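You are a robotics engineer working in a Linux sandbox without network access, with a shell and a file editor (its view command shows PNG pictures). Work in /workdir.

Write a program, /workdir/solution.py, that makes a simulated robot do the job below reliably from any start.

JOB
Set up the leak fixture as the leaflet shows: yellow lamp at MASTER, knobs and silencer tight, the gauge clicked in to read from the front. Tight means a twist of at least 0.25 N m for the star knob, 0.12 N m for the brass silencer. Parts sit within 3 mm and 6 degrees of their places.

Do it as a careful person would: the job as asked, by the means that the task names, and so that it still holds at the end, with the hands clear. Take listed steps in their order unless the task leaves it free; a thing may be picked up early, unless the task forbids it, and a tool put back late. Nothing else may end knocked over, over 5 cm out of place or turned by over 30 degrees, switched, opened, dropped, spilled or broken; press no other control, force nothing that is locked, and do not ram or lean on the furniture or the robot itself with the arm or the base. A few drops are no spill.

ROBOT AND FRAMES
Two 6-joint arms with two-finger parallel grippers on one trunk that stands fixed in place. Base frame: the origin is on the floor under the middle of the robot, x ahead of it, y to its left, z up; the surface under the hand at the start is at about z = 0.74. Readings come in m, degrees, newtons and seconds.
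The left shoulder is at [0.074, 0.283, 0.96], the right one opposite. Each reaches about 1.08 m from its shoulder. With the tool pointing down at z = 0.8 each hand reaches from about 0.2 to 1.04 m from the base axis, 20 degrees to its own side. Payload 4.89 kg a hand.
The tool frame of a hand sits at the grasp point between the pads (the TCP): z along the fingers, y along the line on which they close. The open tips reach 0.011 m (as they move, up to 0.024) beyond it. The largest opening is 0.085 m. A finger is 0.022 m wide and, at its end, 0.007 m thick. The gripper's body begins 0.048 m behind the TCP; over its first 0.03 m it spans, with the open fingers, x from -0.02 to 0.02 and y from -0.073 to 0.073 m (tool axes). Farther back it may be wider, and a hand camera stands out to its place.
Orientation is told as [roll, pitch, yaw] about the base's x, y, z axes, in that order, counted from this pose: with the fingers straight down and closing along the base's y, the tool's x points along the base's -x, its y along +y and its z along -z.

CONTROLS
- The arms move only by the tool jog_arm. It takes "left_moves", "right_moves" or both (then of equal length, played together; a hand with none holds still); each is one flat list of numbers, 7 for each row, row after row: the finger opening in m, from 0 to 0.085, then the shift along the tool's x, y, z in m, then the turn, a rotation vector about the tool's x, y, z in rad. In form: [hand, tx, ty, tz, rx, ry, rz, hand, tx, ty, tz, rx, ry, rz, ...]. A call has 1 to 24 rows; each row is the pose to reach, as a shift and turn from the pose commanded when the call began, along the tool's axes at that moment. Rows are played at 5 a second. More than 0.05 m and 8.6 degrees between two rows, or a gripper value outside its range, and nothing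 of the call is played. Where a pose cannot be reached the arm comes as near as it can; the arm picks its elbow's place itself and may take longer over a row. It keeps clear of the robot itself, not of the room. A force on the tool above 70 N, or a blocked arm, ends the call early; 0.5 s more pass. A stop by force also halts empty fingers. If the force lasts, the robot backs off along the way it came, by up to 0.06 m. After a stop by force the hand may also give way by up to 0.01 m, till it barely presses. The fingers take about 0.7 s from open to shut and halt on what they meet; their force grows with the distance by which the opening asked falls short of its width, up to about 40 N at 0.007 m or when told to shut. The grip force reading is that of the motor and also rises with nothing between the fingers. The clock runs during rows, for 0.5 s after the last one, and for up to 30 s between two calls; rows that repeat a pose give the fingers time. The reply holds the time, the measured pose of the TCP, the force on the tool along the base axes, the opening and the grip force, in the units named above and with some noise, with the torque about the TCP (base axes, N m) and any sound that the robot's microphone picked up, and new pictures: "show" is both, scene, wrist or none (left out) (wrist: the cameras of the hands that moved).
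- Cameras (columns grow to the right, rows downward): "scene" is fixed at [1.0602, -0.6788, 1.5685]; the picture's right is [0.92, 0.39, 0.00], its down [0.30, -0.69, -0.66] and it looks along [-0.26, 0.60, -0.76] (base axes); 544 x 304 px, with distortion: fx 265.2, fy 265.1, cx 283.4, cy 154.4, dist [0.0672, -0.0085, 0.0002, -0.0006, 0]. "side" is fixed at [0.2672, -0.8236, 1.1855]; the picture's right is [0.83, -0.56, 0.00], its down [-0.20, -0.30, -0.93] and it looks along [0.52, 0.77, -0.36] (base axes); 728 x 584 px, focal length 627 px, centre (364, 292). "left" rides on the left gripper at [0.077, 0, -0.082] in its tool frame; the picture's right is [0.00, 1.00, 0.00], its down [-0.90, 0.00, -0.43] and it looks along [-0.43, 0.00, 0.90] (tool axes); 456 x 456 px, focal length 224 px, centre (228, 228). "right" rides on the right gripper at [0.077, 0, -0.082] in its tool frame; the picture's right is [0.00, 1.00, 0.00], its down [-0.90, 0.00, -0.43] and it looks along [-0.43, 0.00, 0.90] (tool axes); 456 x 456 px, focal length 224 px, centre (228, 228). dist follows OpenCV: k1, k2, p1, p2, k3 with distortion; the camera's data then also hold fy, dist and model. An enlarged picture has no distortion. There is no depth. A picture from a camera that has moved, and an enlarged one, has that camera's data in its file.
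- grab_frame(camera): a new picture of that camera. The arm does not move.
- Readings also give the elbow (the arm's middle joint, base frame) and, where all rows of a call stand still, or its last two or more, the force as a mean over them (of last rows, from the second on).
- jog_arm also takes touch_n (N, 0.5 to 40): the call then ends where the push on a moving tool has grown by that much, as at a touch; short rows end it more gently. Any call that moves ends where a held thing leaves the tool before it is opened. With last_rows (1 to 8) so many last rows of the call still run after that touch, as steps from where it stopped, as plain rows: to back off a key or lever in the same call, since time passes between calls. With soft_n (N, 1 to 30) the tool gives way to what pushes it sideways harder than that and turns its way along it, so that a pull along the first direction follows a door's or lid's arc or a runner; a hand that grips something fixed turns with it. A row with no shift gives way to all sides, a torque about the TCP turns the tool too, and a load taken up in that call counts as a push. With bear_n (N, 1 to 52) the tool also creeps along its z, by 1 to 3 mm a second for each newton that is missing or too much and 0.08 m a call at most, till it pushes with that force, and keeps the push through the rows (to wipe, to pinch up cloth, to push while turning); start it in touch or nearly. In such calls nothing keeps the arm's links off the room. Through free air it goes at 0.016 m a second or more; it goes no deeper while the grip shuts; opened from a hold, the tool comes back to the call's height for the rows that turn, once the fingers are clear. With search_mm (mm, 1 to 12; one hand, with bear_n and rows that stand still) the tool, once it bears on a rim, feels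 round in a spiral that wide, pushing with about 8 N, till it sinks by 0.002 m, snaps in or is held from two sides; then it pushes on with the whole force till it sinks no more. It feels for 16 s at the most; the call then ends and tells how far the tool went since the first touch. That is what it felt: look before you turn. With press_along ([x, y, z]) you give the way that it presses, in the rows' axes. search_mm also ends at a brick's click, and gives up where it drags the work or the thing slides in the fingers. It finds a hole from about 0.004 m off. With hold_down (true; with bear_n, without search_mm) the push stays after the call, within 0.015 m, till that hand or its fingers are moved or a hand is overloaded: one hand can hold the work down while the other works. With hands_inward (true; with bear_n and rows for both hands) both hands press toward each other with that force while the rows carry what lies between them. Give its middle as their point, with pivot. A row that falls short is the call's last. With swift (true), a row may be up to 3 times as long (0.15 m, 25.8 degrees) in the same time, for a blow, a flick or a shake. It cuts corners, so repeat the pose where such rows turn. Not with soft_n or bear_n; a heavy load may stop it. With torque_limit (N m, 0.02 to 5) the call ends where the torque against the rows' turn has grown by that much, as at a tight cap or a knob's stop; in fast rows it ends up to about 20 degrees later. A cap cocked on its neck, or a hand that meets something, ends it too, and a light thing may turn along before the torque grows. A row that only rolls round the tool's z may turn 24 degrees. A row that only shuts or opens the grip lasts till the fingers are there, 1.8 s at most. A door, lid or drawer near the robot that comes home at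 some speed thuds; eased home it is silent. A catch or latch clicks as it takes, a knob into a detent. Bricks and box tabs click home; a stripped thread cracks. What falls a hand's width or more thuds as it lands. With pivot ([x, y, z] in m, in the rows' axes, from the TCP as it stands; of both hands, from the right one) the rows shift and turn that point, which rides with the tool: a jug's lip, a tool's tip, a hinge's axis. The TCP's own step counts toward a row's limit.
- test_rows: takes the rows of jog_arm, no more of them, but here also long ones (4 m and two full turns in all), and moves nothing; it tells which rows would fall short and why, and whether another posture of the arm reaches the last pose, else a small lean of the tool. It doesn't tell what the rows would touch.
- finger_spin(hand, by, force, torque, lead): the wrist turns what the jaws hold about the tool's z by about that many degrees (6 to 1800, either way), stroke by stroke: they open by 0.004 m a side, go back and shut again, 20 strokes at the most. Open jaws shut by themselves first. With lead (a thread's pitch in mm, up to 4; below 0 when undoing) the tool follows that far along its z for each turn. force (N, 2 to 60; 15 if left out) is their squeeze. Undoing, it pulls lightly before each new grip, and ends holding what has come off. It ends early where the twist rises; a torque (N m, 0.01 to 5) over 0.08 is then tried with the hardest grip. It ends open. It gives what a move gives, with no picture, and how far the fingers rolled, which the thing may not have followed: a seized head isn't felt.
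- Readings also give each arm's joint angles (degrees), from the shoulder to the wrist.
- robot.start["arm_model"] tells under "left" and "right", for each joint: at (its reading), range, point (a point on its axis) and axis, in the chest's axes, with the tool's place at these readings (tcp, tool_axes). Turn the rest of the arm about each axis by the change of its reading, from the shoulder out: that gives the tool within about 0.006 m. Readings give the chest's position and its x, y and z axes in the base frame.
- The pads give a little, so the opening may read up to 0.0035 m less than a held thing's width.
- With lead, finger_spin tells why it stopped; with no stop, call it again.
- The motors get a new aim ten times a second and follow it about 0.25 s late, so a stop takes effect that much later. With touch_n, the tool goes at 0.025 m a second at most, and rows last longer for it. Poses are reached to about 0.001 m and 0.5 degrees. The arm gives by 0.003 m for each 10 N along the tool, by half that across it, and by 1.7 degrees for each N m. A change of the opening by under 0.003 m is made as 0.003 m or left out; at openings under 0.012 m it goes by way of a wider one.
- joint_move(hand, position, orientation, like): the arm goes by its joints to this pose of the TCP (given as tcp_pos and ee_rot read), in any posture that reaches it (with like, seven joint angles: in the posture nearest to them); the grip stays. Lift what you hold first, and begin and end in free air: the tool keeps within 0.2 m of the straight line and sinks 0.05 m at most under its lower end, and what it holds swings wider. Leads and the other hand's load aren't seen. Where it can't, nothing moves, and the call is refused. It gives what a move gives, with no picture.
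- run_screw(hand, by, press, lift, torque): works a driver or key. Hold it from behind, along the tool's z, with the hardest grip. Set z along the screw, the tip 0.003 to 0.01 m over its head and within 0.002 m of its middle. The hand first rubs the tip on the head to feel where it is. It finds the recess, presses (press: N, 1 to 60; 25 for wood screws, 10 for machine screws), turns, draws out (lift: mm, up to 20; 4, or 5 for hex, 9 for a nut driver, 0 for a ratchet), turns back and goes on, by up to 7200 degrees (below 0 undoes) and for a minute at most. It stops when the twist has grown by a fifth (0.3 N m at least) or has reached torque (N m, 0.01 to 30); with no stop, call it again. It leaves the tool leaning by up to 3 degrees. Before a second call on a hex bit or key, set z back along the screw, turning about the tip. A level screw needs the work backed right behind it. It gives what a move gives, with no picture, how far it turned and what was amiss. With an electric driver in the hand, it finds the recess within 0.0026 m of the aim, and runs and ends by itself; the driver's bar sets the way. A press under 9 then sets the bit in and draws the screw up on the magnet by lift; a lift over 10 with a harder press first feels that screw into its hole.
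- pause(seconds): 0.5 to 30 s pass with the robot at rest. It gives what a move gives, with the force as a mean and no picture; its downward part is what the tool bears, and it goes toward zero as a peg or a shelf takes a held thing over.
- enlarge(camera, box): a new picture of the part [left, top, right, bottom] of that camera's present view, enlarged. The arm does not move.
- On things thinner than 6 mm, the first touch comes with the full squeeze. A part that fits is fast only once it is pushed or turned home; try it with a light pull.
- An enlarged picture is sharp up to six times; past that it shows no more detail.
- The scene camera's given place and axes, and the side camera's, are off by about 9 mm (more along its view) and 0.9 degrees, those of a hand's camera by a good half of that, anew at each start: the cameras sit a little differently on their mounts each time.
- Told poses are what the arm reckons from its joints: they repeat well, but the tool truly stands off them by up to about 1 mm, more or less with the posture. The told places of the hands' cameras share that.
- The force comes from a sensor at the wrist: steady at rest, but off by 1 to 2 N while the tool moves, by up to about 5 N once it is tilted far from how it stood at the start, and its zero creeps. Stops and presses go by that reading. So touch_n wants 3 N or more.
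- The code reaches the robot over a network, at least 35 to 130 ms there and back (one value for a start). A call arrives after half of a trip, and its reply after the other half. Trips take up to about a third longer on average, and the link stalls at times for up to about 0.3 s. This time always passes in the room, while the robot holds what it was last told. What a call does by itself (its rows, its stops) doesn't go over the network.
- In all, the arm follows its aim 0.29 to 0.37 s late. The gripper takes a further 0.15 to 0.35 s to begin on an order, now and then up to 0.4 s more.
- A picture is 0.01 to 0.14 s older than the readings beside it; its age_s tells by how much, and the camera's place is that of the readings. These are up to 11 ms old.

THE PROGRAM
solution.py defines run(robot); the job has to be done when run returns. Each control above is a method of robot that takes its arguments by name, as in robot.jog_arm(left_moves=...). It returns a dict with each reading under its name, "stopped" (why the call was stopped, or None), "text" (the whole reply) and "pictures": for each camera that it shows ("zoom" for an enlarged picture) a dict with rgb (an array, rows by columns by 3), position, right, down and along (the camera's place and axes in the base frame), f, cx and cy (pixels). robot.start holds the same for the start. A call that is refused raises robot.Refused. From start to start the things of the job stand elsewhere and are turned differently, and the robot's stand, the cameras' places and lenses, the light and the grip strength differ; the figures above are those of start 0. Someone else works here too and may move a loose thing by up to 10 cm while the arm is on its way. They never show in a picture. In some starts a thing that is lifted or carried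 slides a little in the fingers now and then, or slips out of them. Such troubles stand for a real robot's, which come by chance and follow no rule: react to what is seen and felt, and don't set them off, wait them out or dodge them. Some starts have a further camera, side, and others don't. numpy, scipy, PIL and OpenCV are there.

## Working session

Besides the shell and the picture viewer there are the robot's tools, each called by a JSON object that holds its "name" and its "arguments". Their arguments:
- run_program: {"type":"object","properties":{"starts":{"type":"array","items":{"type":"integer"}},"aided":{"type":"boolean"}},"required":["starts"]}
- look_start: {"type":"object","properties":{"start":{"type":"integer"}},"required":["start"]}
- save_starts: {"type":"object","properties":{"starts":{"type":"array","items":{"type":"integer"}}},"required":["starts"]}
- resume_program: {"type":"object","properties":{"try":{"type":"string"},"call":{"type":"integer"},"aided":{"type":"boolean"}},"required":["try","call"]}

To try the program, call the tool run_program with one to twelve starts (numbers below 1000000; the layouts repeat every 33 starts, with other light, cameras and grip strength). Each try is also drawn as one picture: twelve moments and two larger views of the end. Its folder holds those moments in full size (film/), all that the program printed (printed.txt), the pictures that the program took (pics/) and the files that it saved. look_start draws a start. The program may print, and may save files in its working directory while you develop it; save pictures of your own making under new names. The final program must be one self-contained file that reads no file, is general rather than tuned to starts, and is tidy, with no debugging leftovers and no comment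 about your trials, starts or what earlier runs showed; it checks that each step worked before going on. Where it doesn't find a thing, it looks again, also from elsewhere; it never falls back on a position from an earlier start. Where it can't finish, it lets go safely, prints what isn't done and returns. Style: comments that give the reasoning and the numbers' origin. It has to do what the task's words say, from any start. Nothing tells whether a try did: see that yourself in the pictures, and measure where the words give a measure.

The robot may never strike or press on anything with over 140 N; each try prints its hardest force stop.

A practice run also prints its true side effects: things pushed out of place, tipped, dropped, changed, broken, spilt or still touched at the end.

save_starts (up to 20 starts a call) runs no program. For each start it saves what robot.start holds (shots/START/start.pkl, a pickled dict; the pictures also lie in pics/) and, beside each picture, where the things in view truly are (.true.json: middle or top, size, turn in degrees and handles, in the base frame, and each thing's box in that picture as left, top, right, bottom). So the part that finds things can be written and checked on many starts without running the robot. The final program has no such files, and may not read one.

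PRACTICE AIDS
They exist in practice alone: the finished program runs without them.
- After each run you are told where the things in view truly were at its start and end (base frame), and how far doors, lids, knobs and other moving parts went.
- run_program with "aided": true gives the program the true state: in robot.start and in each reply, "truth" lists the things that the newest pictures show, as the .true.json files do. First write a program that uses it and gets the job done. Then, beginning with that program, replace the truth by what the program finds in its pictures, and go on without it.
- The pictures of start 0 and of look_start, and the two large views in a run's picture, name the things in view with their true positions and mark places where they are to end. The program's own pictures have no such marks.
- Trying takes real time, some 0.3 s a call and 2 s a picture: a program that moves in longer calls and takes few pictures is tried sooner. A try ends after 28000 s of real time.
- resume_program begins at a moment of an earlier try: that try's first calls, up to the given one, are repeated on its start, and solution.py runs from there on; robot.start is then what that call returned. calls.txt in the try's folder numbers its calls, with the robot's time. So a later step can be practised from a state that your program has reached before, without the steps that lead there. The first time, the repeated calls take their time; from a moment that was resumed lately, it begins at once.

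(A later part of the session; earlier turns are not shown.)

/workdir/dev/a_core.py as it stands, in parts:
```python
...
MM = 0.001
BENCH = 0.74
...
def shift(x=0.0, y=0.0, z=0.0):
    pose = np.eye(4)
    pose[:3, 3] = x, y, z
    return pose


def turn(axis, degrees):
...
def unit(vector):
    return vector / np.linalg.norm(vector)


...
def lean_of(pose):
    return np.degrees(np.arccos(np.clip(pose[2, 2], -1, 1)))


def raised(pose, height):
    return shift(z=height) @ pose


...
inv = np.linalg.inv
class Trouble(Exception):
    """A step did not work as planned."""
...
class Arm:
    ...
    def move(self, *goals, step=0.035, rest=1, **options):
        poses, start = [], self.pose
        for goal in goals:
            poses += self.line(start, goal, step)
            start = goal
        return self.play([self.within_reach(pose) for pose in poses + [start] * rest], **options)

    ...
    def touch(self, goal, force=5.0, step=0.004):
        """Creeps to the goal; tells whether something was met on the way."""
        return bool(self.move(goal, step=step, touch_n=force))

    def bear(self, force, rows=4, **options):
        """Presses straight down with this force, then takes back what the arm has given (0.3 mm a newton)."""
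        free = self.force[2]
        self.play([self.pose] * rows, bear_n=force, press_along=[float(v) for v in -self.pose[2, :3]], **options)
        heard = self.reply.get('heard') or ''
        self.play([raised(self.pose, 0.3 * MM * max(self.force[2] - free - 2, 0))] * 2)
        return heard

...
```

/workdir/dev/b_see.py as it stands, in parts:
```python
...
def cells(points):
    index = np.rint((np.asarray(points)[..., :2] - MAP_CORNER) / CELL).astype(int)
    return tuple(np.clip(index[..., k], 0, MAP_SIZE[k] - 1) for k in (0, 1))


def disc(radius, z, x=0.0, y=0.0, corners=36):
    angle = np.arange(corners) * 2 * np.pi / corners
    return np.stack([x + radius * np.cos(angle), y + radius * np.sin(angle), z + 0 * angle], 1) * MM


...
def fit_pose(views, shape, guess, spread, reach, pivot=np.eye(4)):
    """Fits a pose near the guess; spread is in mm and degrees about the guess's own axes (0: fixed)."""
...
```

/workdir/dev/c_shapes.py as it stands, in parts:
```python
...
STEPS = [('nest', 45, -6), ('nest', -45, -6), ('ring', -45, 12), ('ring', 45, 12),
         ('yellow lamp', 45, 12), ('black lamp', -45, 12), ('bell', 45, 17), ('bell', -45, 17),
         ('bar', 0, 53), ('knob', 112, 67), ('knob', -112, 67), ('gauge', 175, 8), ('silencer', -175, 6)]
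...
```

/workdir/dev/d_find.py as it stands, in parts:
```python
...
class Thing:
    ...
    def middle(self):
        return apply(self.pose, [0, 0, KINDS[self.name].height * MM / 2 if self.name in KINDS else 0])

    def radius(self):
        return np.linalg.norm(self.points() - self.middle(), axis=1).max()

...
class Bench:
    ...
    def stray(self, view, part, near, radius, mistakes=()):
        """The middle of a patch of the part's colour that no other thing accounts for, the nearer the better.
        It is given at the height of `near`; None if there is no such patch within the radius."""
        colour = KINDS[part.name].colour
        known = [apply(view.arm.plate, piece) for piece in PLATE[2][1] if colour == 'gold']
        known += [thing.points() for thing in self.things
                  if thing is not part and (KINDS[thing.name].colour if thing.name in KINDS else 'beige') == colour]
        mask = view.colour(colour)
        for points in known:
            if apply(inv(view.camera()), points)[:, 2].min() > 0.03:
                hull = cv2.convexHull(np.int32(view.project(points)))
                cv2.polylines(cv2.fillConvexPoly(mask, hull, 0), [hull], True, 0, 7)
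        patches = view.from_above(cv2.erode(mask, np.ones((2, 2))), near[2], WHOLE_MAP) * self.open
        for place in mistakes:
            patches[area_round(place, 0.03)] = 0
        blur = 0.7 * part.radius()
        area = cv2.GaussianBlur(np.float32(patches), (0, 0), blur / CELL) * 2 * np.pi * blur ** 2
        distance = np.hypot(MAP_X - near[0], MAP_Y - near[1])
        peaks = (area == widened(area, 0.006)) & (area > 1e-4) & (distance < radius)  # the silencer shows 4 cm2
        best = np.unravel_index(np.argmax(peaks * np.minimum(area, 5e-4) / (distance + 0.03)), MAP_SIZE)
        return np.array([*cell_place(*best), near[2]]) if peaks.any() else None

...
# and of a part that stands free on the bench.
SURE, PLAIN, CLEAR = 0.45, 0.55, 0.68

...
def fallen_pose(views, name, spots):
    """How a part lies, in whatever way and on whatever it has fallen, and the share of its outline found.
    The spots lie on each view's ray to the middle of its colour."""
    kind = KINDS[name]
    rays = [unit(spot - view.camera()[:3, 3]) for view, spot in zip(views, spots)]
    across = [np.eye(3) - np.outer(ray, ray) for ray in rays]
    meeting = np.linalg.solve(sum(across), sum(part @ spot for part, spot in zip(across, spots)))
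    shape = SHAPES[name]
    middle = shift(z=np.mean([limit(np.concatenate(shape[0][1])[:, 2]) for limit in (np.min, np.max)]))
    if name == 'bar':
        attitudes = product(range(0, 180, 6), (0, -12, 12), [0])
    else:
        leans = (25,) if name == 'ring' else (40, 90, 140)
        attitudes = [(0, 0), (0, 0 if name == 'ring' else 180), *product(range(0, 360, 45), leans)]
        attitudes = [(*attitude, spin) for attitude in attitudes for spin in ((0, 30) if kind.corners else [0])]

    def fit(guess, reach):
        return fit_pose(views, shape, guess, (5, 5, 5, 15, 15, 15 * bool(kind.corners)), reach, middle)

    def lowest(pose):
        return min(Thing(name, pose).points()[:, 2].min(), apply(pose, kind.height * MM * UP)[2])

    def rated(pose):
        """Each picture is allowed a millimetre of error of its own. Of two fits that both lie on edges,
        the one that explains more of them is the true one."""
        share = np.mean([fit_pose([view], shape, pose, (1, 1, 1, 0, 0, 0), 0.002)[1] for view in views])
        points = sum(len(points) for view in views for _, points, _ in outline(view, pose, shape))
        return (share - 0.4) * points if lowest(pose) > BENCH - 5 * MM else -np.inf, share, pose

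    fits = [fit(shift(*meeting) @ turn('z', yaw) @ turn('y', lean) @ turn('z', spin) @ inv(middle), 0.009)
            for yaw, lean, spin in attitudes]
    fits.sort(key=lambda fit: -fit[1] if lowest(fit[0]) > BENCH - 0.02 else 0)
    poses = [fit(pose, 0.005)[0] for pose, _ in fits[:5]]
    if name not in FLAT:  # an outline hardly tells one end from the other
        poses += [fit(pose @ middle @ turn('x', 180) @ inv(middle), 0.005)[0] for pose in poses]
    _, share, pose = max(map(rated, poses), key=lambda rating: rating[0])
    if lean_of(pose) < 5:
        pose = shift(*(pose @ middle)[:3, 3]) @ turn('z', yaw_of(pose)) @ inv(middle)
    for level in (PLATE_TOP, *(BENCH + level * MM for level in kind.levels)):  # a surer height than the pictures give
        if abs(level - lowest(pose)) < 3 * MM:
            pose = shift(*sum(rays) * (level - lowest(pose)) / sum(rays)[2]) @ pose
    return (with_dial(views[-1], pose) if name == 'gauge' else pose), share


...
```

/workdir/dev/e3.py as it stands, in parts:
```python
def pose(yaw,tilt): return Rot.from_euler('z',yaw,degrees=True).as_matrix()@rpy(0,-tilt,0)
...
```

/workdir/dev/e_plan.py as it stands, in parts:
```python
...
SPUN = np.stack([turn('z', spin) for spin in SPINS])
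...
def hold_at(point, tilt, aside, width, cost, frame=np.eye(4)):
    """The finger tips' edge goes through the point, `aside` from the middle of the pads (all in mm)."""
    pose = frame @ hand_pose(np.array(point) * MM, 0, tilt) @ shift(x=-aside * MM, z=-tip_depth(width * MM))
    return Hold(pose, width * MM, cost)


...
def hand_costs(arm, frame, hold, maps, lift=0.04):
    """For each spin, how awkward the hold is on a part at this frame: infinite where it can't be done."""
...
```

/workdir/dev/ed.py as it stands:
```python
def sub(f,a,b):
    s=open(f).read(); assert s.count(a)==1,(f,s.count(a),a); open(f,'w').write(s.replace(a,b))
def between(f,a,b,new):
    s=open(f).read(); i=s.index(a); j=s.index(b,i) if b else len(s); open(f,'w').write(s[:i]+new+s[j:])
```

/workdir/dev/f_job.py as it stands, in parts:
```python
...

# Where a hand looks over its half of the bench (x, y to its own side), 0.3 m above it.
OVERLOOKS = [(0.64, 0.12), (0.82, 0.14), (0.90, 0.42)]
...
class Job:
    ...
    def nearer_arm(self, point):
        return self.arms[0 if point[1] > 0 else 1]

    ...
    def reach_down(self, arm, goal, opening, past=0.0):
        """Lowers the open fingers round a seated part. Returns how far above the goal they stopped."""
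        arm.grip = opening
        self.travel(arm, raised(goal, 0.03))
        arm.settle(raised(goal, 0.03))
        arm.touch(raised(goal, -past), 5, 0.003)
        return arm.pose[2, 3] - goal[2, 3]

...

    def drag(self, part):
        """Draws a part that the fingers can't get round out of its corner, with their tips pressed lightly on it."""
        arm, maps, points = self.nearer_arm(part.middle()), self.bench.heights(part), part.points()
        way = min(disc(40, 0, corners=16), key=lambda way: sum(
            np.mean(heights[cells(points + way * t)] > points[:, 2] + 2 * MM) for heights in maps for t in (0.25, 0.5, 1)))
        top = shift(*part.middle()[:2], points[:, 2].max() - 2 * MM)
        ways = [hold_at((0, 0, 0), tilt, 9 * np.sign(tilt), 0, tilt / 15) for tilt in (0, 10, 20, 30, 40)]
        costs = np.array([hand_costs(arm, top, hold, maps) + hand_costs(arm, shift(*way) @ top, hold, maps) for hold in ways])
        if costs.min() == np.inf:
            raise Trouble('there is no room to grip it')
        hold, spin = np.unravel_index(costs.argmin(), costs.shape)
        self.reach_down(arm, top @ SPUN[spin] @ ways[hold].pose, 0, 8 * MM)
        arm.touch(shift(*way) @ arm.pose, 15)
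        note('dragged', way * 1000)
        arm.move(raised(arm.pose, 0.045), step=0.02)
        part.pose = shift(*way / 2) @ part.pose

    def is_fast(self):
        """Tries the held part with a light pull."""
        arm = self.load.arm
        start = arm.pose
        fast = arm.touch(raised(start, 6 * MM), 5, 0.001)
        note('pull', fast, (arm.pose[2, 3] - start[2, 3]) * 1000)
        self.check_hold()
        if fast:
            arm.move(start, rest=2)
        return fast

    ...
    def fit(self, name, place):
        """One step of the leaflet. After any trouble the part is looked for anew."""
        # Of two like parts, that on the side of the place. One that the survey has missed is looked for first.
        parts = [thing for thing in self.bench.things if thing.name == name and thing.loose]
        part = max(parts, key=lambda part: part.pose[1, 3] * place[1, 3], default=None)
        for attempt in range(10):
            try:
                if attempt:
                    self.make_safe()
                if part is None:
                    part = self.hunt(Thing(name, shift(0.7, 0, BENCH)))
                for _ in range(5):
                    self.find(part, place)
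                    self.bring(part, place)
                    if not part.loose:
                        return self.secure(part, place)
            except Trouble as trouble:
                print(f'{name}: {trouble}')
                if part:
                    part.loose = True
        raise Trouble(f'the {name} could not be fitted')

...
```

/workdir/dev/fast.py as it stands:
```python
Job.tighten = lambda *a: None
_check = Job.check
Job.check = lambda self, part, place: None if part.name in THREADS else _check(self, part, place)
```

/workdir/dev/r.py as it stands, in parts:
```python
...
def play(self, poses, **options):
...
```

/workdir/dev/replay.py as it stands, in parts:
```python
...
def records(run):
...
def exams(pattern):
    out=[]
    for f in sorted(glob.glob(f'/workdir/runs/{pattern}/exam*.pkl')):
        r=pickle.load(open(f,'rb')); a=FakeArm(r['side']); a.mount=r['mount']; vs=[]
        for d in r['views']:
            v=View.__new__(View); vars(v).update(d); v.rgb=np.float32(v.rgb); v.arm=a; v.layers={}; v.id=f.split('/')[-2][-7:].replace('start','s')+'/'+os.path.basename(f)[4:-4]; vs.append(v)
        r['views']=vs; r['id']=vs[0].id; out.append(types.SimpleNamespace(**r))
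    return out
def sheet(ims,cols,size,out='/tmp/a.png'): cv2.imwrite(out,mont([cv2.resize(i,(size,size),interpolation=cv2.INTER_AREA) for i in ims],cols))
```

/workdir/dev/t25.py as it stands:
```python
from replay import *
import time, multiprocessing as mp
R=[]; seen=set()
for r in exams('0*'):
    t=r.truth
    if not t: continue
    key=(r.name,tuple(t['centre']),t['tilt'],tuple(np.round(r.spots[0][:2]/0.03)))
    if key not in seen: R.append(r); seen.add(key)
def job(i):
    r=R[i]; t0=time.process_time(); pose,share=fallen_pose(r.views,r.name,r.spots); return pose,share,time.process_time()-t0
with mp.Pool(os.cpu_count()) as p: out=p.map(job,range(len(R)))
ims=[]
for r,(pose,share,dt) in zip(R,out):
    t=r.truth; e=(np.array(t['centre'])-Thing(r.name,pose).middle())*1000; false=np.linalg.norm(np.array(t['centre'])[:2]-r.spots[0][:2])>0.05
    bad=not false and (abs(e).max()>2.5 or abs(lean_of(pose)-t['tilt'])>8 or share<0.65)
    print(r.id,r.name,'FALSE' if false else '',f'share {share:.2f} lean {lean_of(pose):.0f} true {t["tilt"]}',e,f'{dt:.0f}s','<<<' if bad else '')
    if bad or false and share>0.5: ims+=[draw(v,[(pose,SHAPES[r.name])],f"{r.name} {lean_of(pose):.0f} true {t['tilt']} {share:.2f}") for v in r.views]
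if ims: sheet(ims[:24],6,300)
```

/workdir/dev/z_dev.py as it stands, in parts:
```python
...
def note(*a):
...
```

View /tmp/a.png

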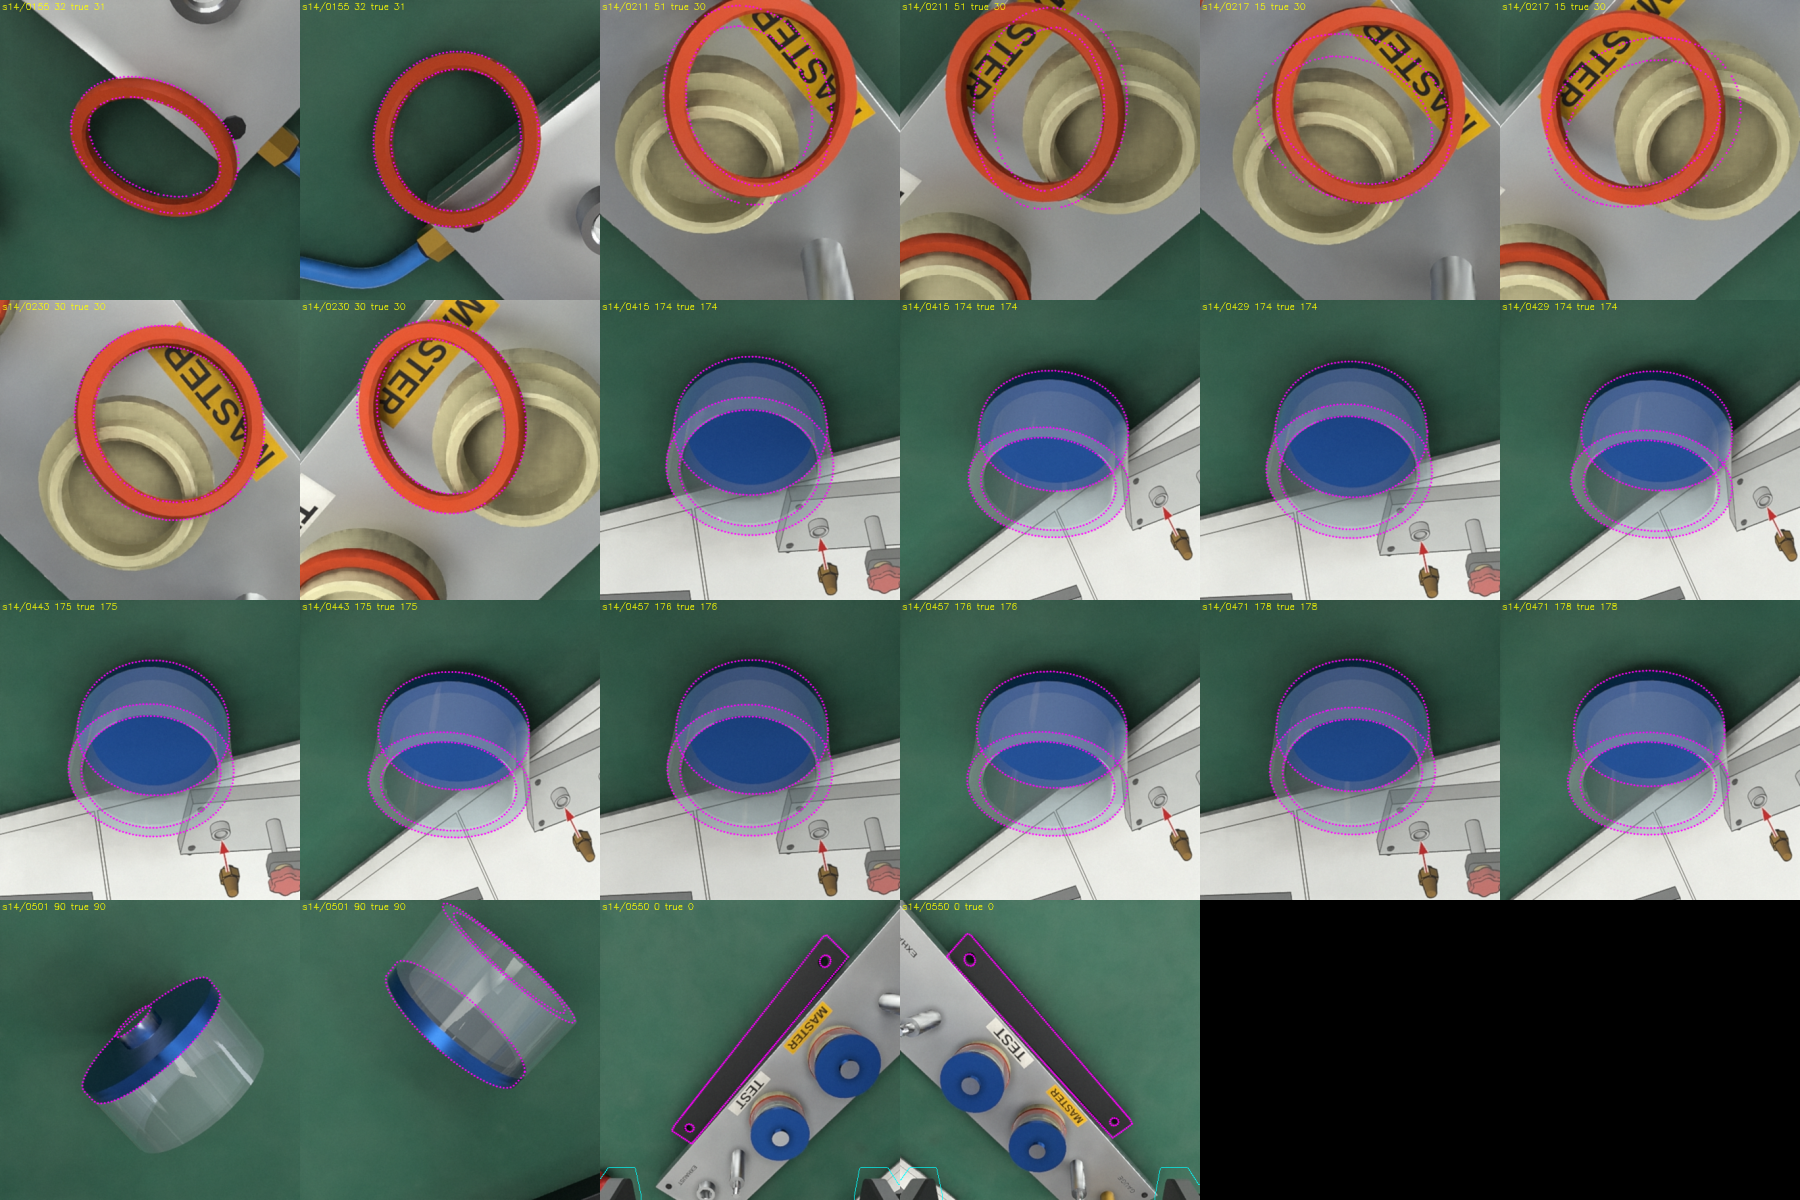

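```bash
cd /workdir/dev; python3 - <<'E'
from ed import *
sub('a_core.py','''    def bear(self, force, rows=4, **options):
        """Presses straight down with this force, then takes back what the arm has given (0.3 mm a newton)."""
        free = self.force[2]
        self.play([self.pose] * rows, bear_n=force, press_along=[float(v) for v in -self.pose[2, :3]], **options)
''','''    def bear(self, force, rows=4, way=(0, 0, 0), **options):
        """Presses straight down with this force while going the way, then takes back what the arm has given
        (0.3 mm a newton). Returns what was heard."""
        free = self.force[2]
        self.play([shift(*step) @ self.pose for step in np.linspace(0, way, rows)],
                  bear_n=force, press_along=[float(v) for v in -self.pose[2, :3]], **options)
''')
sub('f_job.py','''        self.reach_down(arm, top @ SPUN[spin] @ ways[hold].pose, 0, 8 * MM)
        arm.touch(shift(*way) @ arm.pose, 15)
''','''        if self.reach_down(arm, top @ SPUN[spin] @ ways[hold].pose, 0, 10 * MM) > -8 * MM:
            arm.bear(15, 12, way)
        else:  # the tips are in its hollow
            arm.touch(shift(*way) @ arm.pose, 15)
''')
sub('f_job.py',"part.pose = shift(*way / 2) @ part.pose","part.pose = shift(*0.7 * way) @ part.pose")
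sub('d_find.py','blur = 0.7 * part.radius()','blur = 0.7 * part.radius() + 5 * MM')
sub('d_find.py','''    fits = [fit(shift(*meeting) @ turn('z', yaw) @ turn('y', lean) @ turn('z', spin) @ inv(middle), 0.009)
            for yaw, lean, spin in attitudes]
''','''    # What is seen of a part is its near side, so its middle may lie well behind where the rays meet.
    fits = [fit(shift(*meeting + depth * unit(sum(rays))) @ turn('z', yaw) @ turn('y', lean) @ turn('z', spin) @ inv(middle), 0.009)
            for yaw, lean, spin in attitudes for depth in (0, 0.016)]
''')
sub('d_find.py','0.45, 0.55, 0.68','0.45, 0.5, 0.68')
E
cat fast.py > r.py; echo "RESUME=('022_start14',8)" >> r.py; grep -n "" ../runs/022_start14/calls.txt | sed -n 519,535p | cut -c1-150; python3 t25.py > /tmp/t25.txt; grep -c . /tmp/t25.txt; grep "<<<\|FALSE" /tmp/t25.txt
```

```text
519:519 1044.7 s enlarge
520:520 1048.9 s jog_arm
521:521 1049.0 s grab_frame
522:522 1049.5 s enlarge
523:523 1053.8 s jog_arm
524:524 1053.9 s enlarge
525:525 1055.3 s jog_arm
526:526 1056.6 s jog_arm
527:527 1059.2 s jog_arm
528:528 1060.9 s jog_arm
529:529 1063.0 s jog_arm
530:530 1064.5 s jog_arm
531:531 1067.7 s jog_arm
532:532 1069.4 s jog_arm
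533:533 1073.7 s jog_arm
534:534 1075.2 s jog_arm
535:535 1076.7 s jog_arm
73
s10/0102 nest  share 1.00 lean 0 true 0 [-0.  -0.4 -3.7] 4s <<<
s10/0634 gauge  share 0.81 lean 52 true 52 [ 1.9 -1.3 -6.9] 4s <<<
s10/0653 gauge FALSE share 0.23 lean 101 true 52 [293.1 600.2   9.7] 4s 
s10/0659 gauge FALSE share 0.36 lean 81 true 52 [289.5 688.8   8.7] 4s 
s11/0418 bell FALSE share 0.10 lean 145 true 0 [-273.8  364.5   -3.8] 4s 
s11/0518 bell FALSE share 0.15 lean 103 true 0 [-66.5 254.8  39.4] 4s 
s11/0528 bell FALSE share 0.11 lean 85 true 0 [-166.6  302.4   30. ] 4s 
s11/0536 bell FALSE share 0.34 lean 141 true 0 [-222.8  312.7   41. ] 4s 
s11/0661 bell FALSE share 0.35 lean 93 true 0 [-116.4  269.4   23.2] 4s 
_s8/0211 ring  share 0.23 lean 19 true 0 [-2.   3.2 24.3] 5s <<<
_s8/0224 ring  share 0.06 lean 19 true 0 [-34.6   1.4  29.3] 5s <<<
_s8/0283 ring  share 0.58 lean 0 true 0 [-0.6 -0.1 -0.5] 5s <<<
_s8/0302 ring  share 0.13 lean 24 true 0 [-7.7 -0.9 36.6] 5s <<<
_s8/0350 ring  share 0.13 lean 26 true 0 [-8.8 -1.9 39.3] 5s <<<
s13/0445 knob  share 0.64 lean 90 true 90 [ 0.8 -0.7 -1.3] 8s <<<
s14/0211 ring  share 0.28 lean 51 true 30 [-4.4  0.   1.9] 5s <<<
s14/0283 yellow lamp  share 0.71 lean 88 true 90 [ 1.2 -0.6 -3.2] 3s <<<
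s14/0501 bell  share 0.59 lean 90 true 90 [ 0.2  0.4 -0. ] 4s <<<
s14/0550 bar  share 0.61 lean 0 true 0 [-0.4 -1.4  0. ] 9s <<<
_s8/0305 black lamp FALSE share 0.36 lean 99 true 180 [ 45.6 222.3   6.7] 3s 
```

```bash
cd /workdir/dev; cat >> r.py <<'E'
del STEPS[9:]
E
./mk r.py
```

```text
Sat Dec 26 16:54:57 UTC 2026
```

{"name": "resume_program", "arguments": {"try": "022_start14", "call": 535, "aided": true}}

```text
start 14: the program ran to its end; ended at 3011 s after 840 calls; force stops 0; side effects: none; picture: runs/023_start14/film.png
truly, at the start (base frame, m): nylon nest middle [0.742, 0.21, 0.755], turned -109.0 degrees; seal ring middle [0.68, -0.291, 0.754], turned -113.0 degrees; master marker lamp middle [0.787, -0.121, 0.753], turned -93.0 degrees; test bell middle [0.792, 0.397, 0.758], turned 79.0 degrees; nylon nest middle [0.595, 0.295, 0.755], turned 31.0 degrees; seal ring middle [0.645, -0.374, 0.754], turned -113.0 degrees; marker lamp middle [0.759, -0.013, 0.753], turned 73.0 degrees; test bell middle [1.071, 0.263, 0.758], turned -80.0 degrees; clamp bar middle [0.651, -0.085, 0.747], turned 66.0 degrees; star knob middle [0.87, -0.292, 0.752], turned -65.0 degrees; star knob middle [0.785, -0.266, 0.752], turned -91.0 degrees; pressure gauge middle [1.015, 0.446, 0.761], turned -29.0 degrees; brass silencer middle [0.938, 0.273, 0.773], turned -63.0 degrees; seal rest middle [0.663, -0.332, 0.746], turned -113.0 degrees
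truly, at the end (base frame, m): nylon nest middle [0.89, -0.045, 0.77], turned -75.0 degrees; seal ring middle [0.89, 0.045, 0.776], turned -31.0 degrees; master marker lamp middle [0.889, 0.046, 0.787], turned -119.0 degrees; test bell middle [0.889, 0.045, 0.797], turned 32.0 degrees; nylon nest middle [0.89, 0.045, 0.77], turned -15.0 degrees; seal ring middle [0.889, -0.045, 0.776], turned 63.0 degrees; marker lamp middle [0.889, -0.046, 0.787], turned 97.0 degrees; test bell middle [0.89, -0.045, 0.797], turned -66.0 degrees; clamp bar middle [0.804, -0.013, 0.754], turned 90.0 degrees; star knob middle [0.87, -0.292, 0.752], turned -65.0 degrees; star knob middle [0.785, -0.266, 0.752], turned -91.0 degrees; pressure gauge middle [1.015, 0.446, 0.761], turned -29.0 degrees; brass silencer middle [0.938, 0.273, 0.773], turned -63.0 degrees; seal rest middle [0.663, -0.332, 0.746], turned -113.0 degrees
0.765] 
[2785.4] hunt bar [0.6   0.15  0.765] [0.8   0.064 0.765] 
[2789.1] hunt bar [0.6   0.15  0.765] [0.8   0.064 0.765] 
[2791.4] hunt bar [0.6   0.15  0.765] [0.8   0.064 0.765] 
[2802.9] hunt bar [ 0.88  -0.45   0.765] [ 1.07  -0.502  0.765] 
[2806.6] hunt bar [ 0.88  -0.45   0.765] None 
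[2815.9] hunt bar [0.88  0.45  0.765] None 
[2822.4] hunt bar [ 0.6   -0.45   0.765] [ 0.656 -0.338  0.765] 
[2825.9] hunt bar [ 0.6   -0.45   0.765] None 
[2831.7] hunt bar [0.6   0.45  0.765] None 
bar: it was not found
[2841.9] inspect bar [ 0.7982 -0.0023  0.736 ] [ 0.8038 -0.0015  0.74  ] 90.62 0.00 0.37 | truth-believed [  5.8 -10.7  11. ] yaw 90.0 tilt 90
[2845.6] hunt bar [ 0.7982 -0.0023  0.765 ] [ 0.804 -0.014  0.765] 
[2854.1] examine bar [ 0.8 -0.   0.8] 89.68 0.00 0.40 [array([ 0.804, -0.012,  0.765]), array([ 0.804, -0.014,  0. | truth-believed [ 5.9 -0.7  0.7] yaw 90.0 tilt 90
[2854.1] hunt bar [ 0.7982 -0.0023  0.765 ] [ 0.804 -0.014  0.765] 
[2874.1] examine bar [ 0.8 -0.   0.8] 91.50 6.81 0.40 [array([ 0.804, -0.012,  0.765]), array([ 0.804, -0.016,  0. | truth-believed [6.1 2.3 1.3] yaw 90.0 tilt 90
[2874.1] hunt bar [ 0.7982 -0.0023  0.765 ] [ 0.804 -0.014  0.765] 
[2894.2] examine bar [ 0.8 -0.   0.8] 89.34 6.90 0.41 [array([ 0.804, -0.014,  0.765]), array([ 0.804, -0.016,  0. | truth-believed [ 6.6 -0.7 -2.3] yaw 90.0 tilt 90
[2907.6] hunt bar [ 0.88  -0.15   0.765] [0.804 0.062 0.765] 
[2917.7] hunt bar [ 0.88  -0.15   0.765] [0.804 0.062 0.765] 
[2920.0] hunt bar [ 0.88  -0.15   0.765] [0.804 0.062 0.765] 
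[2925.8] hunt bar [0.88  0.15  0.765] [ 0.806 -0.084  0.765] 
[2935.8] hunt bar [0.88  0.15  0.765] [ 0.81  -0.086  0.765] 
[2938.2] hunt bar [0.88  0.15  0.765] [ 0.81  -0.082  0.765] 
[2944.2] hunt bar [ 0.6   -0.15   0.765] [ 0.654 -0.322  0.765] 
[2947.6] hunt bar [ 0.6   -0.15   0.765] [ 0.656 -0.318  0.765] 
[2949.9] hunt bar [ 0.6   -0.15   0.765] [ 0.652 -0.326  0.765] 
[2960.0] hunt bar [0.6   0.15  0.765] [0.804 0.068 0.765] 
[2963.8] hunt bar [0.6   0.15  0.765] None 
[2973.1] hunt bar [ 0.88  -0.45   0.765] [ 1.07  -0.508  0.765] 
[2977.0] hunt bar [ 0.88  -0.45   0.765] None 
[2986.3] hunt bar [0.88  0.45  0.765] None 
[2992.7] hunt bar [ 0.6   -0.45   0.765] [ 0.66  -0.33   0.765] 
[2996.2] hunt bar [ 0.6   -0.45   0.765] [ 0.66  -0.33   0.765] 
[2998.5] hunt bar [ 0.6   -0.45   0.765] [ 0.66  -0.33   0.765] 
[3006.7] hunt bar [0.6   0.45  0.765] None 
bar: it was not found
Stopped: the bar could not be fitted. Not done: bar
```

```bash
cd /workdir; head -30 runs/023_start14/printed.txt | cut -c1-220; sed -n 535,580p runs/023_start14/calls.txt | tr '\n' ';'
```

```text
[1076.7] ===== bar 0 
STATE 8 call 519
[1082.8] inspect bar [ 0.65  -0.086  0.74 ] [ 0.65  -0.086  0.74 ] 64.00 0.00 0.00 | truth-believed [173.  72.   0.] yaw 91.0 tilt 0
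[1088.8] hunt bar [ 0.65  -0.086  0.765] [ 0.816 -0.044  0.765] 
[1097.3] examine bar [ 0.8 -0.   0.8] 94.82 17.38 0.72 [array([ 0.822, -0.01 ,  0.765]), array([ 0.822, -0.014,  0. | truth-believed [-1.3  0.8 -5.6] yaw 91.0 tilt 0
[1122.0] dragged [-40.   0.   0.] 
[1126.6] inspect bar [ 0.7945 -0.0138  0.746 ] [ 0.8044 -0.0145  0.74  ] 92.92 0.00 0.02 | truth-believed [26.7  0.8 -5.6] yaw 91.0 tilt 0
[1130.0] hunt bar [ 0.7963 -0.0148  0.765 ] [ 0.822 -0.012  0.765] 
[1138.5] examine bar [ 0.8 -0.   0.8] 96.03 20.69 0.75 [array([ 0.822, -0.01 ,  0.765]), array([ 0.822, -0.012,  0. | truth-believed [ -0.9   4.1 -10.1] yaw 91.0 tilt 0
[1163.0] dragged [-40.   0.   0.] 
[1167.5] inspect bar [ 0.7938 -0.0168  0.7505] [ 0.8052 -0.0145  0.74  ] 92.06 0.00 0.05 | truth-believed [ 27.1   4.1 -10.1] yaw 91.0 tilt 0
[1170.9] hunt bar [ 0.7959 -0.0181  0.765 ] [ 0.822 -0.014  0.765] 
[1179.4] examine bar [ 0.8 -0.   0.7] 90.89 0.00 0.63 [array([ 0.824, -0.01 ,  0.765]), array([ 0.822, -0.014,  0. | truth-believed [-1.1 -1.   4. ] yaw 91.0 tilt 0
   [1203.6] right p=[819.3 -12.5 779.3] w=0.0 gf=30.5 F=[-0.3  0.4 -0.6] M=[-0.09  0.04  0.03] stop=stopped in row 11 (right hand): the force on the tool changed by as much as was asked; the heard=None
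[1207.8] dragged [-37.   15.3   0. ] 
[1217.6] inspect bar [ 0.7982 -0.0023  0.736 ] [ 0.8037 -0.0014  0.74  ] 90.61 0.00 0.39 | truth-believed [  5.8 -10.7  11. ] yaw 90.0 tilt 90
[1221.2] hunt bar [ 0.7982 -0.0023  0.765 ] [ 0.804 -0.014  0.765] 
[1229.8] examine bar [ 0.8 -0.   0.8] 89.67 0.00 0.36 [array([ 0.804, -0.012,  0.765]), array([ 0.804, -0.014,  0. | truth-believed [ 6.2 -0.7  0.4] yaw 90.0 tilt 90
[1229.8] hunt bar [ 0.7982 -0.0023  0.765 ] [ 0.804 -0.014  0.765] 
[1249.0] examine bar [ 0.8 -0.   0.8] 89.38 5.27 0.40 [array([ 0.804, -0.012,  0.765]), array([ 0.804, -0.014,  0. | truth-believed [ 6.6 -0.9 -1.9] yaw 90.0 tilt 90
[1249.0] hunt bar [ 0.7982 -0.0023  0.765 ] [ 0.804 -0.014  0.765] 
[1269.0] examine bar [ 0.8 -0.   0.8] 91.06 0.00 0.39 [array([ 0.804, -0.012,  0.765]), array([ 0.804, -0.014,  0. | truth-believed [6.1 1.8 0.8] yaw 90.0 tilt 90
[1282.7] hunt bar [ 0.88  -0.15   0.765] [0.804 0.064 0.765] 
[1292.7] hunt bar [ 0.88  -0.15   0.765] [0.804 0.062 0.765] 
[1295.1] hunt bar [ 0.88  -0.15   0.765] [0.804 0.064 0.765] 
[1300.9] hunt bar [0.88  0.15  0.765] [ 0.806 -0.084  0.765] 
[1310.8] hunt bar [0.88  0.15  0.765] [ 0.81  -0.088  0.765] 
[1313.1] hunt bar [0.88  0.15  0.765] [ 0.81  -0.078  0.765] 
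[1319.1] hunt bar [ 0.6   -0.15   0.765] [ 0.652 -0.324  0.765] 
[1322.6] hunt bar [ 0.6   -0.15   0.765] [ 0.656 -0.318  0.765] 
535 1076.7 s jog_arm;536 1076.8 s grab_frame;537 1076.9 s grab_frame;538 1082.8 s jog_arm;539 1082.9 s grab_frame;540 1084.2 s enlarge;541 1088.8 s jog_arm;542 1088.8 s grab_frame;543 1092.3 s jog_arm;544 1092.4 s grab_frame;545 1092.5 s enlarge;546 1097.3 s jog_arm;547 1097.3 s grab_frame;548 1097.5 s enlarge;549 1112.5 s jog_arm;550 1113.8 s jog_arm;551 1115.1 s jog_arm;552 1118.8 s jog_arm;553 1122.0 s jog_arm;554 1123.5 s jog_arm;555 1126.6 s jog_arm;556 1126.7 s grab_frame;557 1127.2 s enlarge;558 1130.0 s jog_arm;559 1130.1 s grab_frame;560 1133.5 s jog_arm;561 1133.6 s grab_frame;562 1133.7 s enlarge;563 1138.5 s jog_arm;564 1138.7 s grab_frame;565 1138.9 s enlarge;566 1153.5 s jog_arm;567 1154.8 s jog_arm;568 1156.2 s jog_arm;569 1159.9 s jog_arm;570 1163.0 s jog_arm;571 1164.5 s jog_arm;572 1167.5 s jog_arm;573 1167.6 s grab_frame;574 1168.1 s enlarge;575 1170.9 s jog_arm;576 1171.0 s grab_frame;577 1174.5 s jog_arm;578 1174.5 s grab_frame;579 1174.7 s enlarge;580 1179.4 s jog_arm;
```

```bash
cd /workdir/dev; python3 - <<'E'
from ed import *
between('d_find.py',"    if name == 'bar':\n        attitudes","    def lowest(",'''    if name == 'bar':  # flat, with one end propped up, leaning, or on its narrow side
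        attitudes = [turn('z', yaw) @ turn(*tilt) for yaw in range(0, 180, 6)
                     for tilt in (('y', 0), ('y', 12), ('y', -12), ('x', 45), ('x', -45), ('x', 90))]
    else:
        leans = [(0, 0), (0, 180), *product(range(0, 360, 45), (25, 60) if name == 'ring' else (40, 90, 140))]
        attitudes = [turn('z', yaw) @ turn('y', lean) @ turn('z', spin) for yaw, lean in leans
                     for spin in ((0, 30) if kind.corners else [0]) if lean < 180 or name != 'ring']

    def fit(guess, reach):
        return fit_pose(views, shape, guess, (5, 5, 5, 3 if name == 'bar' else 15, 15, 15 * bool(kind.corners)), reach, middle)

''')
sub('d_find.py','''    fits = [fit(shift(*meeting + depth * unit(sum(rays))) @ turn('z', yaw) @ turn('y', lean) @ turn('z', spin) @ inv(middle), 0.009)
            for yaw, lean, spin in attitudes for depth in (0, 0.016)]
''','''    fits = [fit(shift(*meeting + depth * unit(sum(rays))) @ attitude @ inv(middle), 0.009)
            for attitude in attitudes for depth in (0, 0.016)]
''')
between('f_job.py',"    def drag(self","    def is_fast(",'''    def drag(self, part):
        """Draws a part that the fingers can't get round out of its corner, with their tips pressed on it.
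        The bar is drawn across its length, which also topples it from its narrow side."""
        arm, maps, points = self.nearer_arm(part.middle()), self.bench.heights(part), part.points()

        def hindrance(way):
            return sum(np.mean(heights[cells(points + way * t)] > points[:, 2] + 2 * MM)
                       for heights in maps for t in (0.25, 0.5, 1)) + way[0]  # where all is free, towards the robot

        way = min((way for way in disc(40, 0, corners=16) if part.name != 'bar' or abs(way @ part.pose[:3, 0]) < 0.01),
                  key=hindrance)
        top = shift(*(part.middle() + 0.07 * way)[:2], points[:, 2].max() - 2 * MM)
        tips = [hold_at((0, 0, 0), tilt, 9 * np.sign(tilt), 0, tilt / 15) for tilt in (0, 10, 20, 30, 40)]
        costs = np.array([hand_costs(arm, top, tip, maps) + hand_costs(arm, shift(*way) @ top, tip, maps) for tip in tips])
        if costs.min() == np.inf:
            raise Trouble('there is no room to grip it')
        best, spin = np.unravel_index(costs.argmin(), costs.shape)
        past = min(0.02, top[2, 3] - BENCH - 2 * MM)
        if self.reach_down(arm, top @ SPUN[spin] @ tips[best].pose, 0, past) > MM - past:
            arm.bear(15, 12, way)
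        else:  # the tips are in its hollow
            arm.touch(shift(*way) @ arm.pose, 15)
        note('dragged', way * 1000)
        arm.move(raised(arm.pose, 0.045), step=0.02)
        part.pose = shift(*0.7 * way) @ part.pose

''')
sub('f_job.py','for attempt in range(10):','for attempt in range(ATTEMPTS):')
sub('f_job.py',"# Where a hand looks over its half","ATTEMPTS = 10  # at each step\n# Where a hand looks over its half")
E
cat > t32.py <<'E'
from replay import *
import time
R=[r for r in exams('023*')][:8]
for r in R[:3]+R[4:7]:
    t0=time.process_time(); pose,share=fallen_pose(r.views,r.name,r.spots); t=r.truth
    print(r.id,f'{share:.2f} lean {lean_of(pose):.0f} true {t["tilt"]}',(np.array(t['centre'])-Thing(r.name,pose).middle())*1000,time.process_time()-t0)
E
python3 t32.py
```

```text
s14/0530 0.62 lean 0 true 0 [-0.4 -1.8  0. ] 17.158345927000003
s14/0547 0.63 lean 0 true 0 [-1.1 -0.8  4.1] 17.12444027
s14/0564 0.62 lean 0 true 0 [-1.1 -1.   4.1] 16.351336675999995
s14/0590 0.87 lean 84 true 90 [-2.6  1.2  7.9] 16.954564187000003
s14/0596 0.84 lean 84 true 90 [-2.6  1.2  7.9] 17.534640273999997
s14/0633 0.85 lean 83 true 90 [  0.8   2.3 -12.7] 17.862963035000007
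```

```bash
cd /workdir/dev; python3 - <<'E'
from ed import *
sub('d_find.py',"        if abs(level - lowest(pose)) < 3 * MM:","        if abs(level - max(lowest(pose), BENCH)) < 3 * MM:")
E
echo "ATTEMPTS=2" >> r.py; ./mk r.py
```

```text
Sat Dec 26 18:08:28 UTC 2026
```

{"name": "resume_program", "arguments": {"try": "022_start14", "call": 535, "aided": true}}

```text
start 14: the program ran to its end; ended at 1284 s after 76 calls; force stops 0; side effects: none; picture: runs/024_start14/film.png
truly, at the start (base frame, m): nylon nest middle [0.742, 0.21, 0.755], turned -109.0 degrees; seal ring middle [0.68, -0.291, 0.754], turned -113.0 degrees; master marker lamp middle [0.787, -0.121, 0.753], turned -93.0 degrees; test bell middle [0.792, 0.397, 0.758], turned 79.0 degrees; nylon nest middle [0.595, 0.295, 0.755], turned 31.0 degrees; seal ring middle [0.645, -0.374, 0.754], turned -113.0 degrees; marker lamp middle [0.759, -0.013, 0.753], turned 73.0 degrees; test bell middle [1.071, 0.263, 0.758], turned -80.0 degrees; clamp bar middle [0.651, -0.085, 0.747], turned 66.0 degrees; star knob middle [0.87, -0.292, 0.752], turned -65.0 degrees; star knob middle [0.785, -0.266, 0.752], turned -91.0 degrees; pressure gauge middle [1.015, 0.446, 0.761], turned -29.0 degrees; brass silencer middle [0.938, 0.273, 0.773], turned -63.0 degrees; seal rest middle [0.663, -0.332, 0.746], turned -113.0 degrees
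truly, at the end (base frame, m): nylon nest middle [0.89, -0.045, 0.77], turned -75.0 degrees; seal ring middle [0.89, 0.045, 0.776], turned -31.0 degrees; master marker lamp middle [0.889, 0.046, 0.787], turned -119.0 degrees; test bell middle [0.889, 0.045, 0.797], turned 32.0 degrees; nylon nest middle [0.89, 0.045, 0.77], turned -15.0 degrees; seal ring middle [0.889, -0.045, 0.776], turned 63.0 degrees; marker lamp middle [0.889, -0.046, 0.787], turned 97.0 degrees; test bell middle [0.89, -0.045, 0.797], turned -66.0 degrees; clamp bar middle [0.89, 0.0, 0.822], turned 90.0 degrees; star knob middle [0.87, -0.292, 0.752], turned -65.0 degrees; star knob middle [0.785, -0.266, 0.752], turned -91.0 degrees; pressure gauge middle [1.015, 0.446, 0.761], turned -29.0 degrees; brass silencer middle [0.938, 0.273, 0.773], turned -63.0 degrees; seal rest middle [0.663, -0.332, 0.746], turned -113.0 degrees
[1076.7] ===== bar 0 
STATE 8 call 519
[1082.8] inspect bar [ 0.65  -0.086  0.74 ] [ 0.65  -0.086  0.74 ] 64.00 0.00 0.00 | truth-believed [173.  72.   0.] yaw 91.0 tilt 0
[1088.5] hunt bar [ 0.65  -0.086  0.765] [ 0.814 -0.046  0.765] 
[1097.0] examine bar [ 0.8 -0.   0.7] 91.02 0.00 0.62 [array([ 0.822, -0.01 ,  0.765]), array([ 0.822, -0.016,  0. | truth-believed [-0.4 -0.4  0. ] yaw 91.0 tilt 0
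   [1126.1] right p=[820.5 -13.4 777.9] w=0.0 gf=30.0 F=[ 0.4  0.2 -0.9] M=[-0.07  0.1   0.01] stop=stopped in row 13 (right hand): the force on the tool changed by as much as was asked; the heard=None
[1130.3] dragged [-40.   0.   0.] 
[1146.5] inspect bar [ 0.7954 -0.0136  0.74  ] [ 0.7996 -0.015   0.74  ] 90.52 0.00 0.38 | truth-believed [ 8.6 -0.4  7. ] yaw 91.0 tilt 90
[1160.4] hunt bar [ 0.7954 -0.0136  0.765 ] [ 0.804 -0.014  0.765] 
[1168.8] examine bar [ 0.8 -0.   0.8] 119.50 83.54 0.88 [array([ 0.804, -0.014,  0.765]), array([ 0.804, -0.016,  0. | truth-believed [ 0.2  1.2 -8.5] yaw 91.0 tilt 90
   [1197.3] right p=[801.7 -14.7 791.8] w=0.0 gf=28.9 F=[ 0.  -0.4 -0.4] M=[-0.02  0.05  0.01] stop=stopped in row 18 (right hand): the force on the tool changed by as much as was asked; the heard=None
[1201.6] dragged [-40.   0.   0.] 
[1206.7] hunt bar [ 0.7758 -0.0152  0.765 ] [ 0.78  -0.016  0.765] 
[1215.1] examine bar [ 0.8 -0.   0.7] 90.57 0.00 0.78 [array([ 0.782, -0.012,  0.765]), array([ 0.78 , -0.018,  0. | truth-believed [ 0.3 -2.7  0. ] yaw 91.0 tilt 180
[1215.1] leg 10.15 left -89.43 15.00 False 
[1246.5] hover bar [ 0.8 -0.6  0. ] -0.12 0.95 | truth-believed [ 0.3 -2.7  0. ] yaw 91.0 tilt 180
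[1258.4] in hand bar [ 1.2  0.1 -0.8] 0.19 0.74 1.99 | truth-believed [ 0.  -2.   0.3] yaw 90.0 tilt 180
   [1262.7] left p=[889.7   1.2 862.4] w=28.1 gf=39.5 F=[-0.5  0.7 -2.3] M=[-0.06  0.   -0.01] stop=stopped in row 5 (left hand): the force on the tool changed by as much as was asked; the c heard=None
[1262.7] above its depth 20.56 
[1265.3] above its depth 12.76 
   [1268.4] left p=[889.2   2.9 842.3] w=28.1 gf=39.7 F=[-0.16  2.22  2.92] M=[ 0.02 -0.04  0.04] stop=stopped in row 4 (left hand): it sank and bears again, or is held from two sides; the comm heard=None
[1269.5] above its depth 0.56 
[1274.7] check bar [-1.  -0.7 -1.1] [ 0.4  0.4 -0.2] 0.76 0 1.58 | truth-believed [0.3 0.4 0.2] yaw 90.0 tilt 180
The fixture is set up.
```

```bash
cd /workdir/dev; cat > t33.py <<'E'
from replay import *
a=[r for r in records('024_start14') if r.what in('hover','check')]
b=[r for r in records('020_start5') if r.name=='bar' and r.what in('hover','check')]
sheet([np.uint8(r.v.rgb[:,:,::-1]) for r in a+b],4,450)
E
python3 t33.py
```

```text
(no output)
```

View /tmp/a.png

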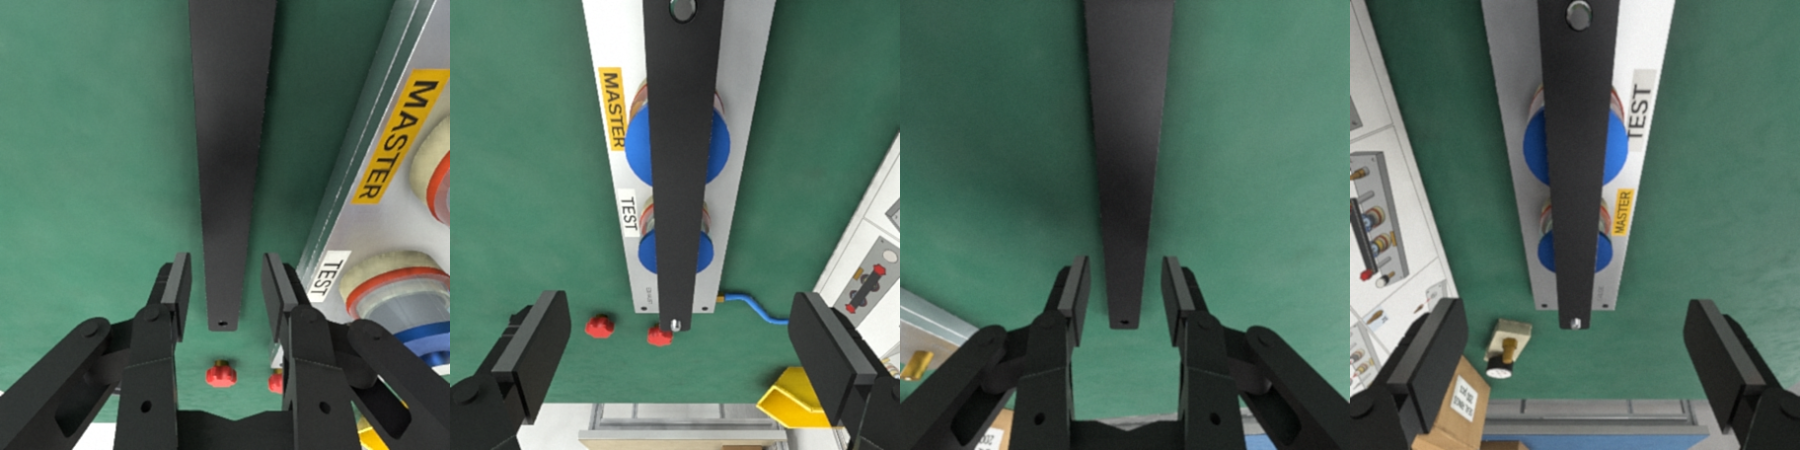

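```bash
cd /workdir/dev; echo "ATTEMPTS=4" > r.py; ./mk r.py
```

```text
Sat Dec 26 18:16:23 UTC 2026
```

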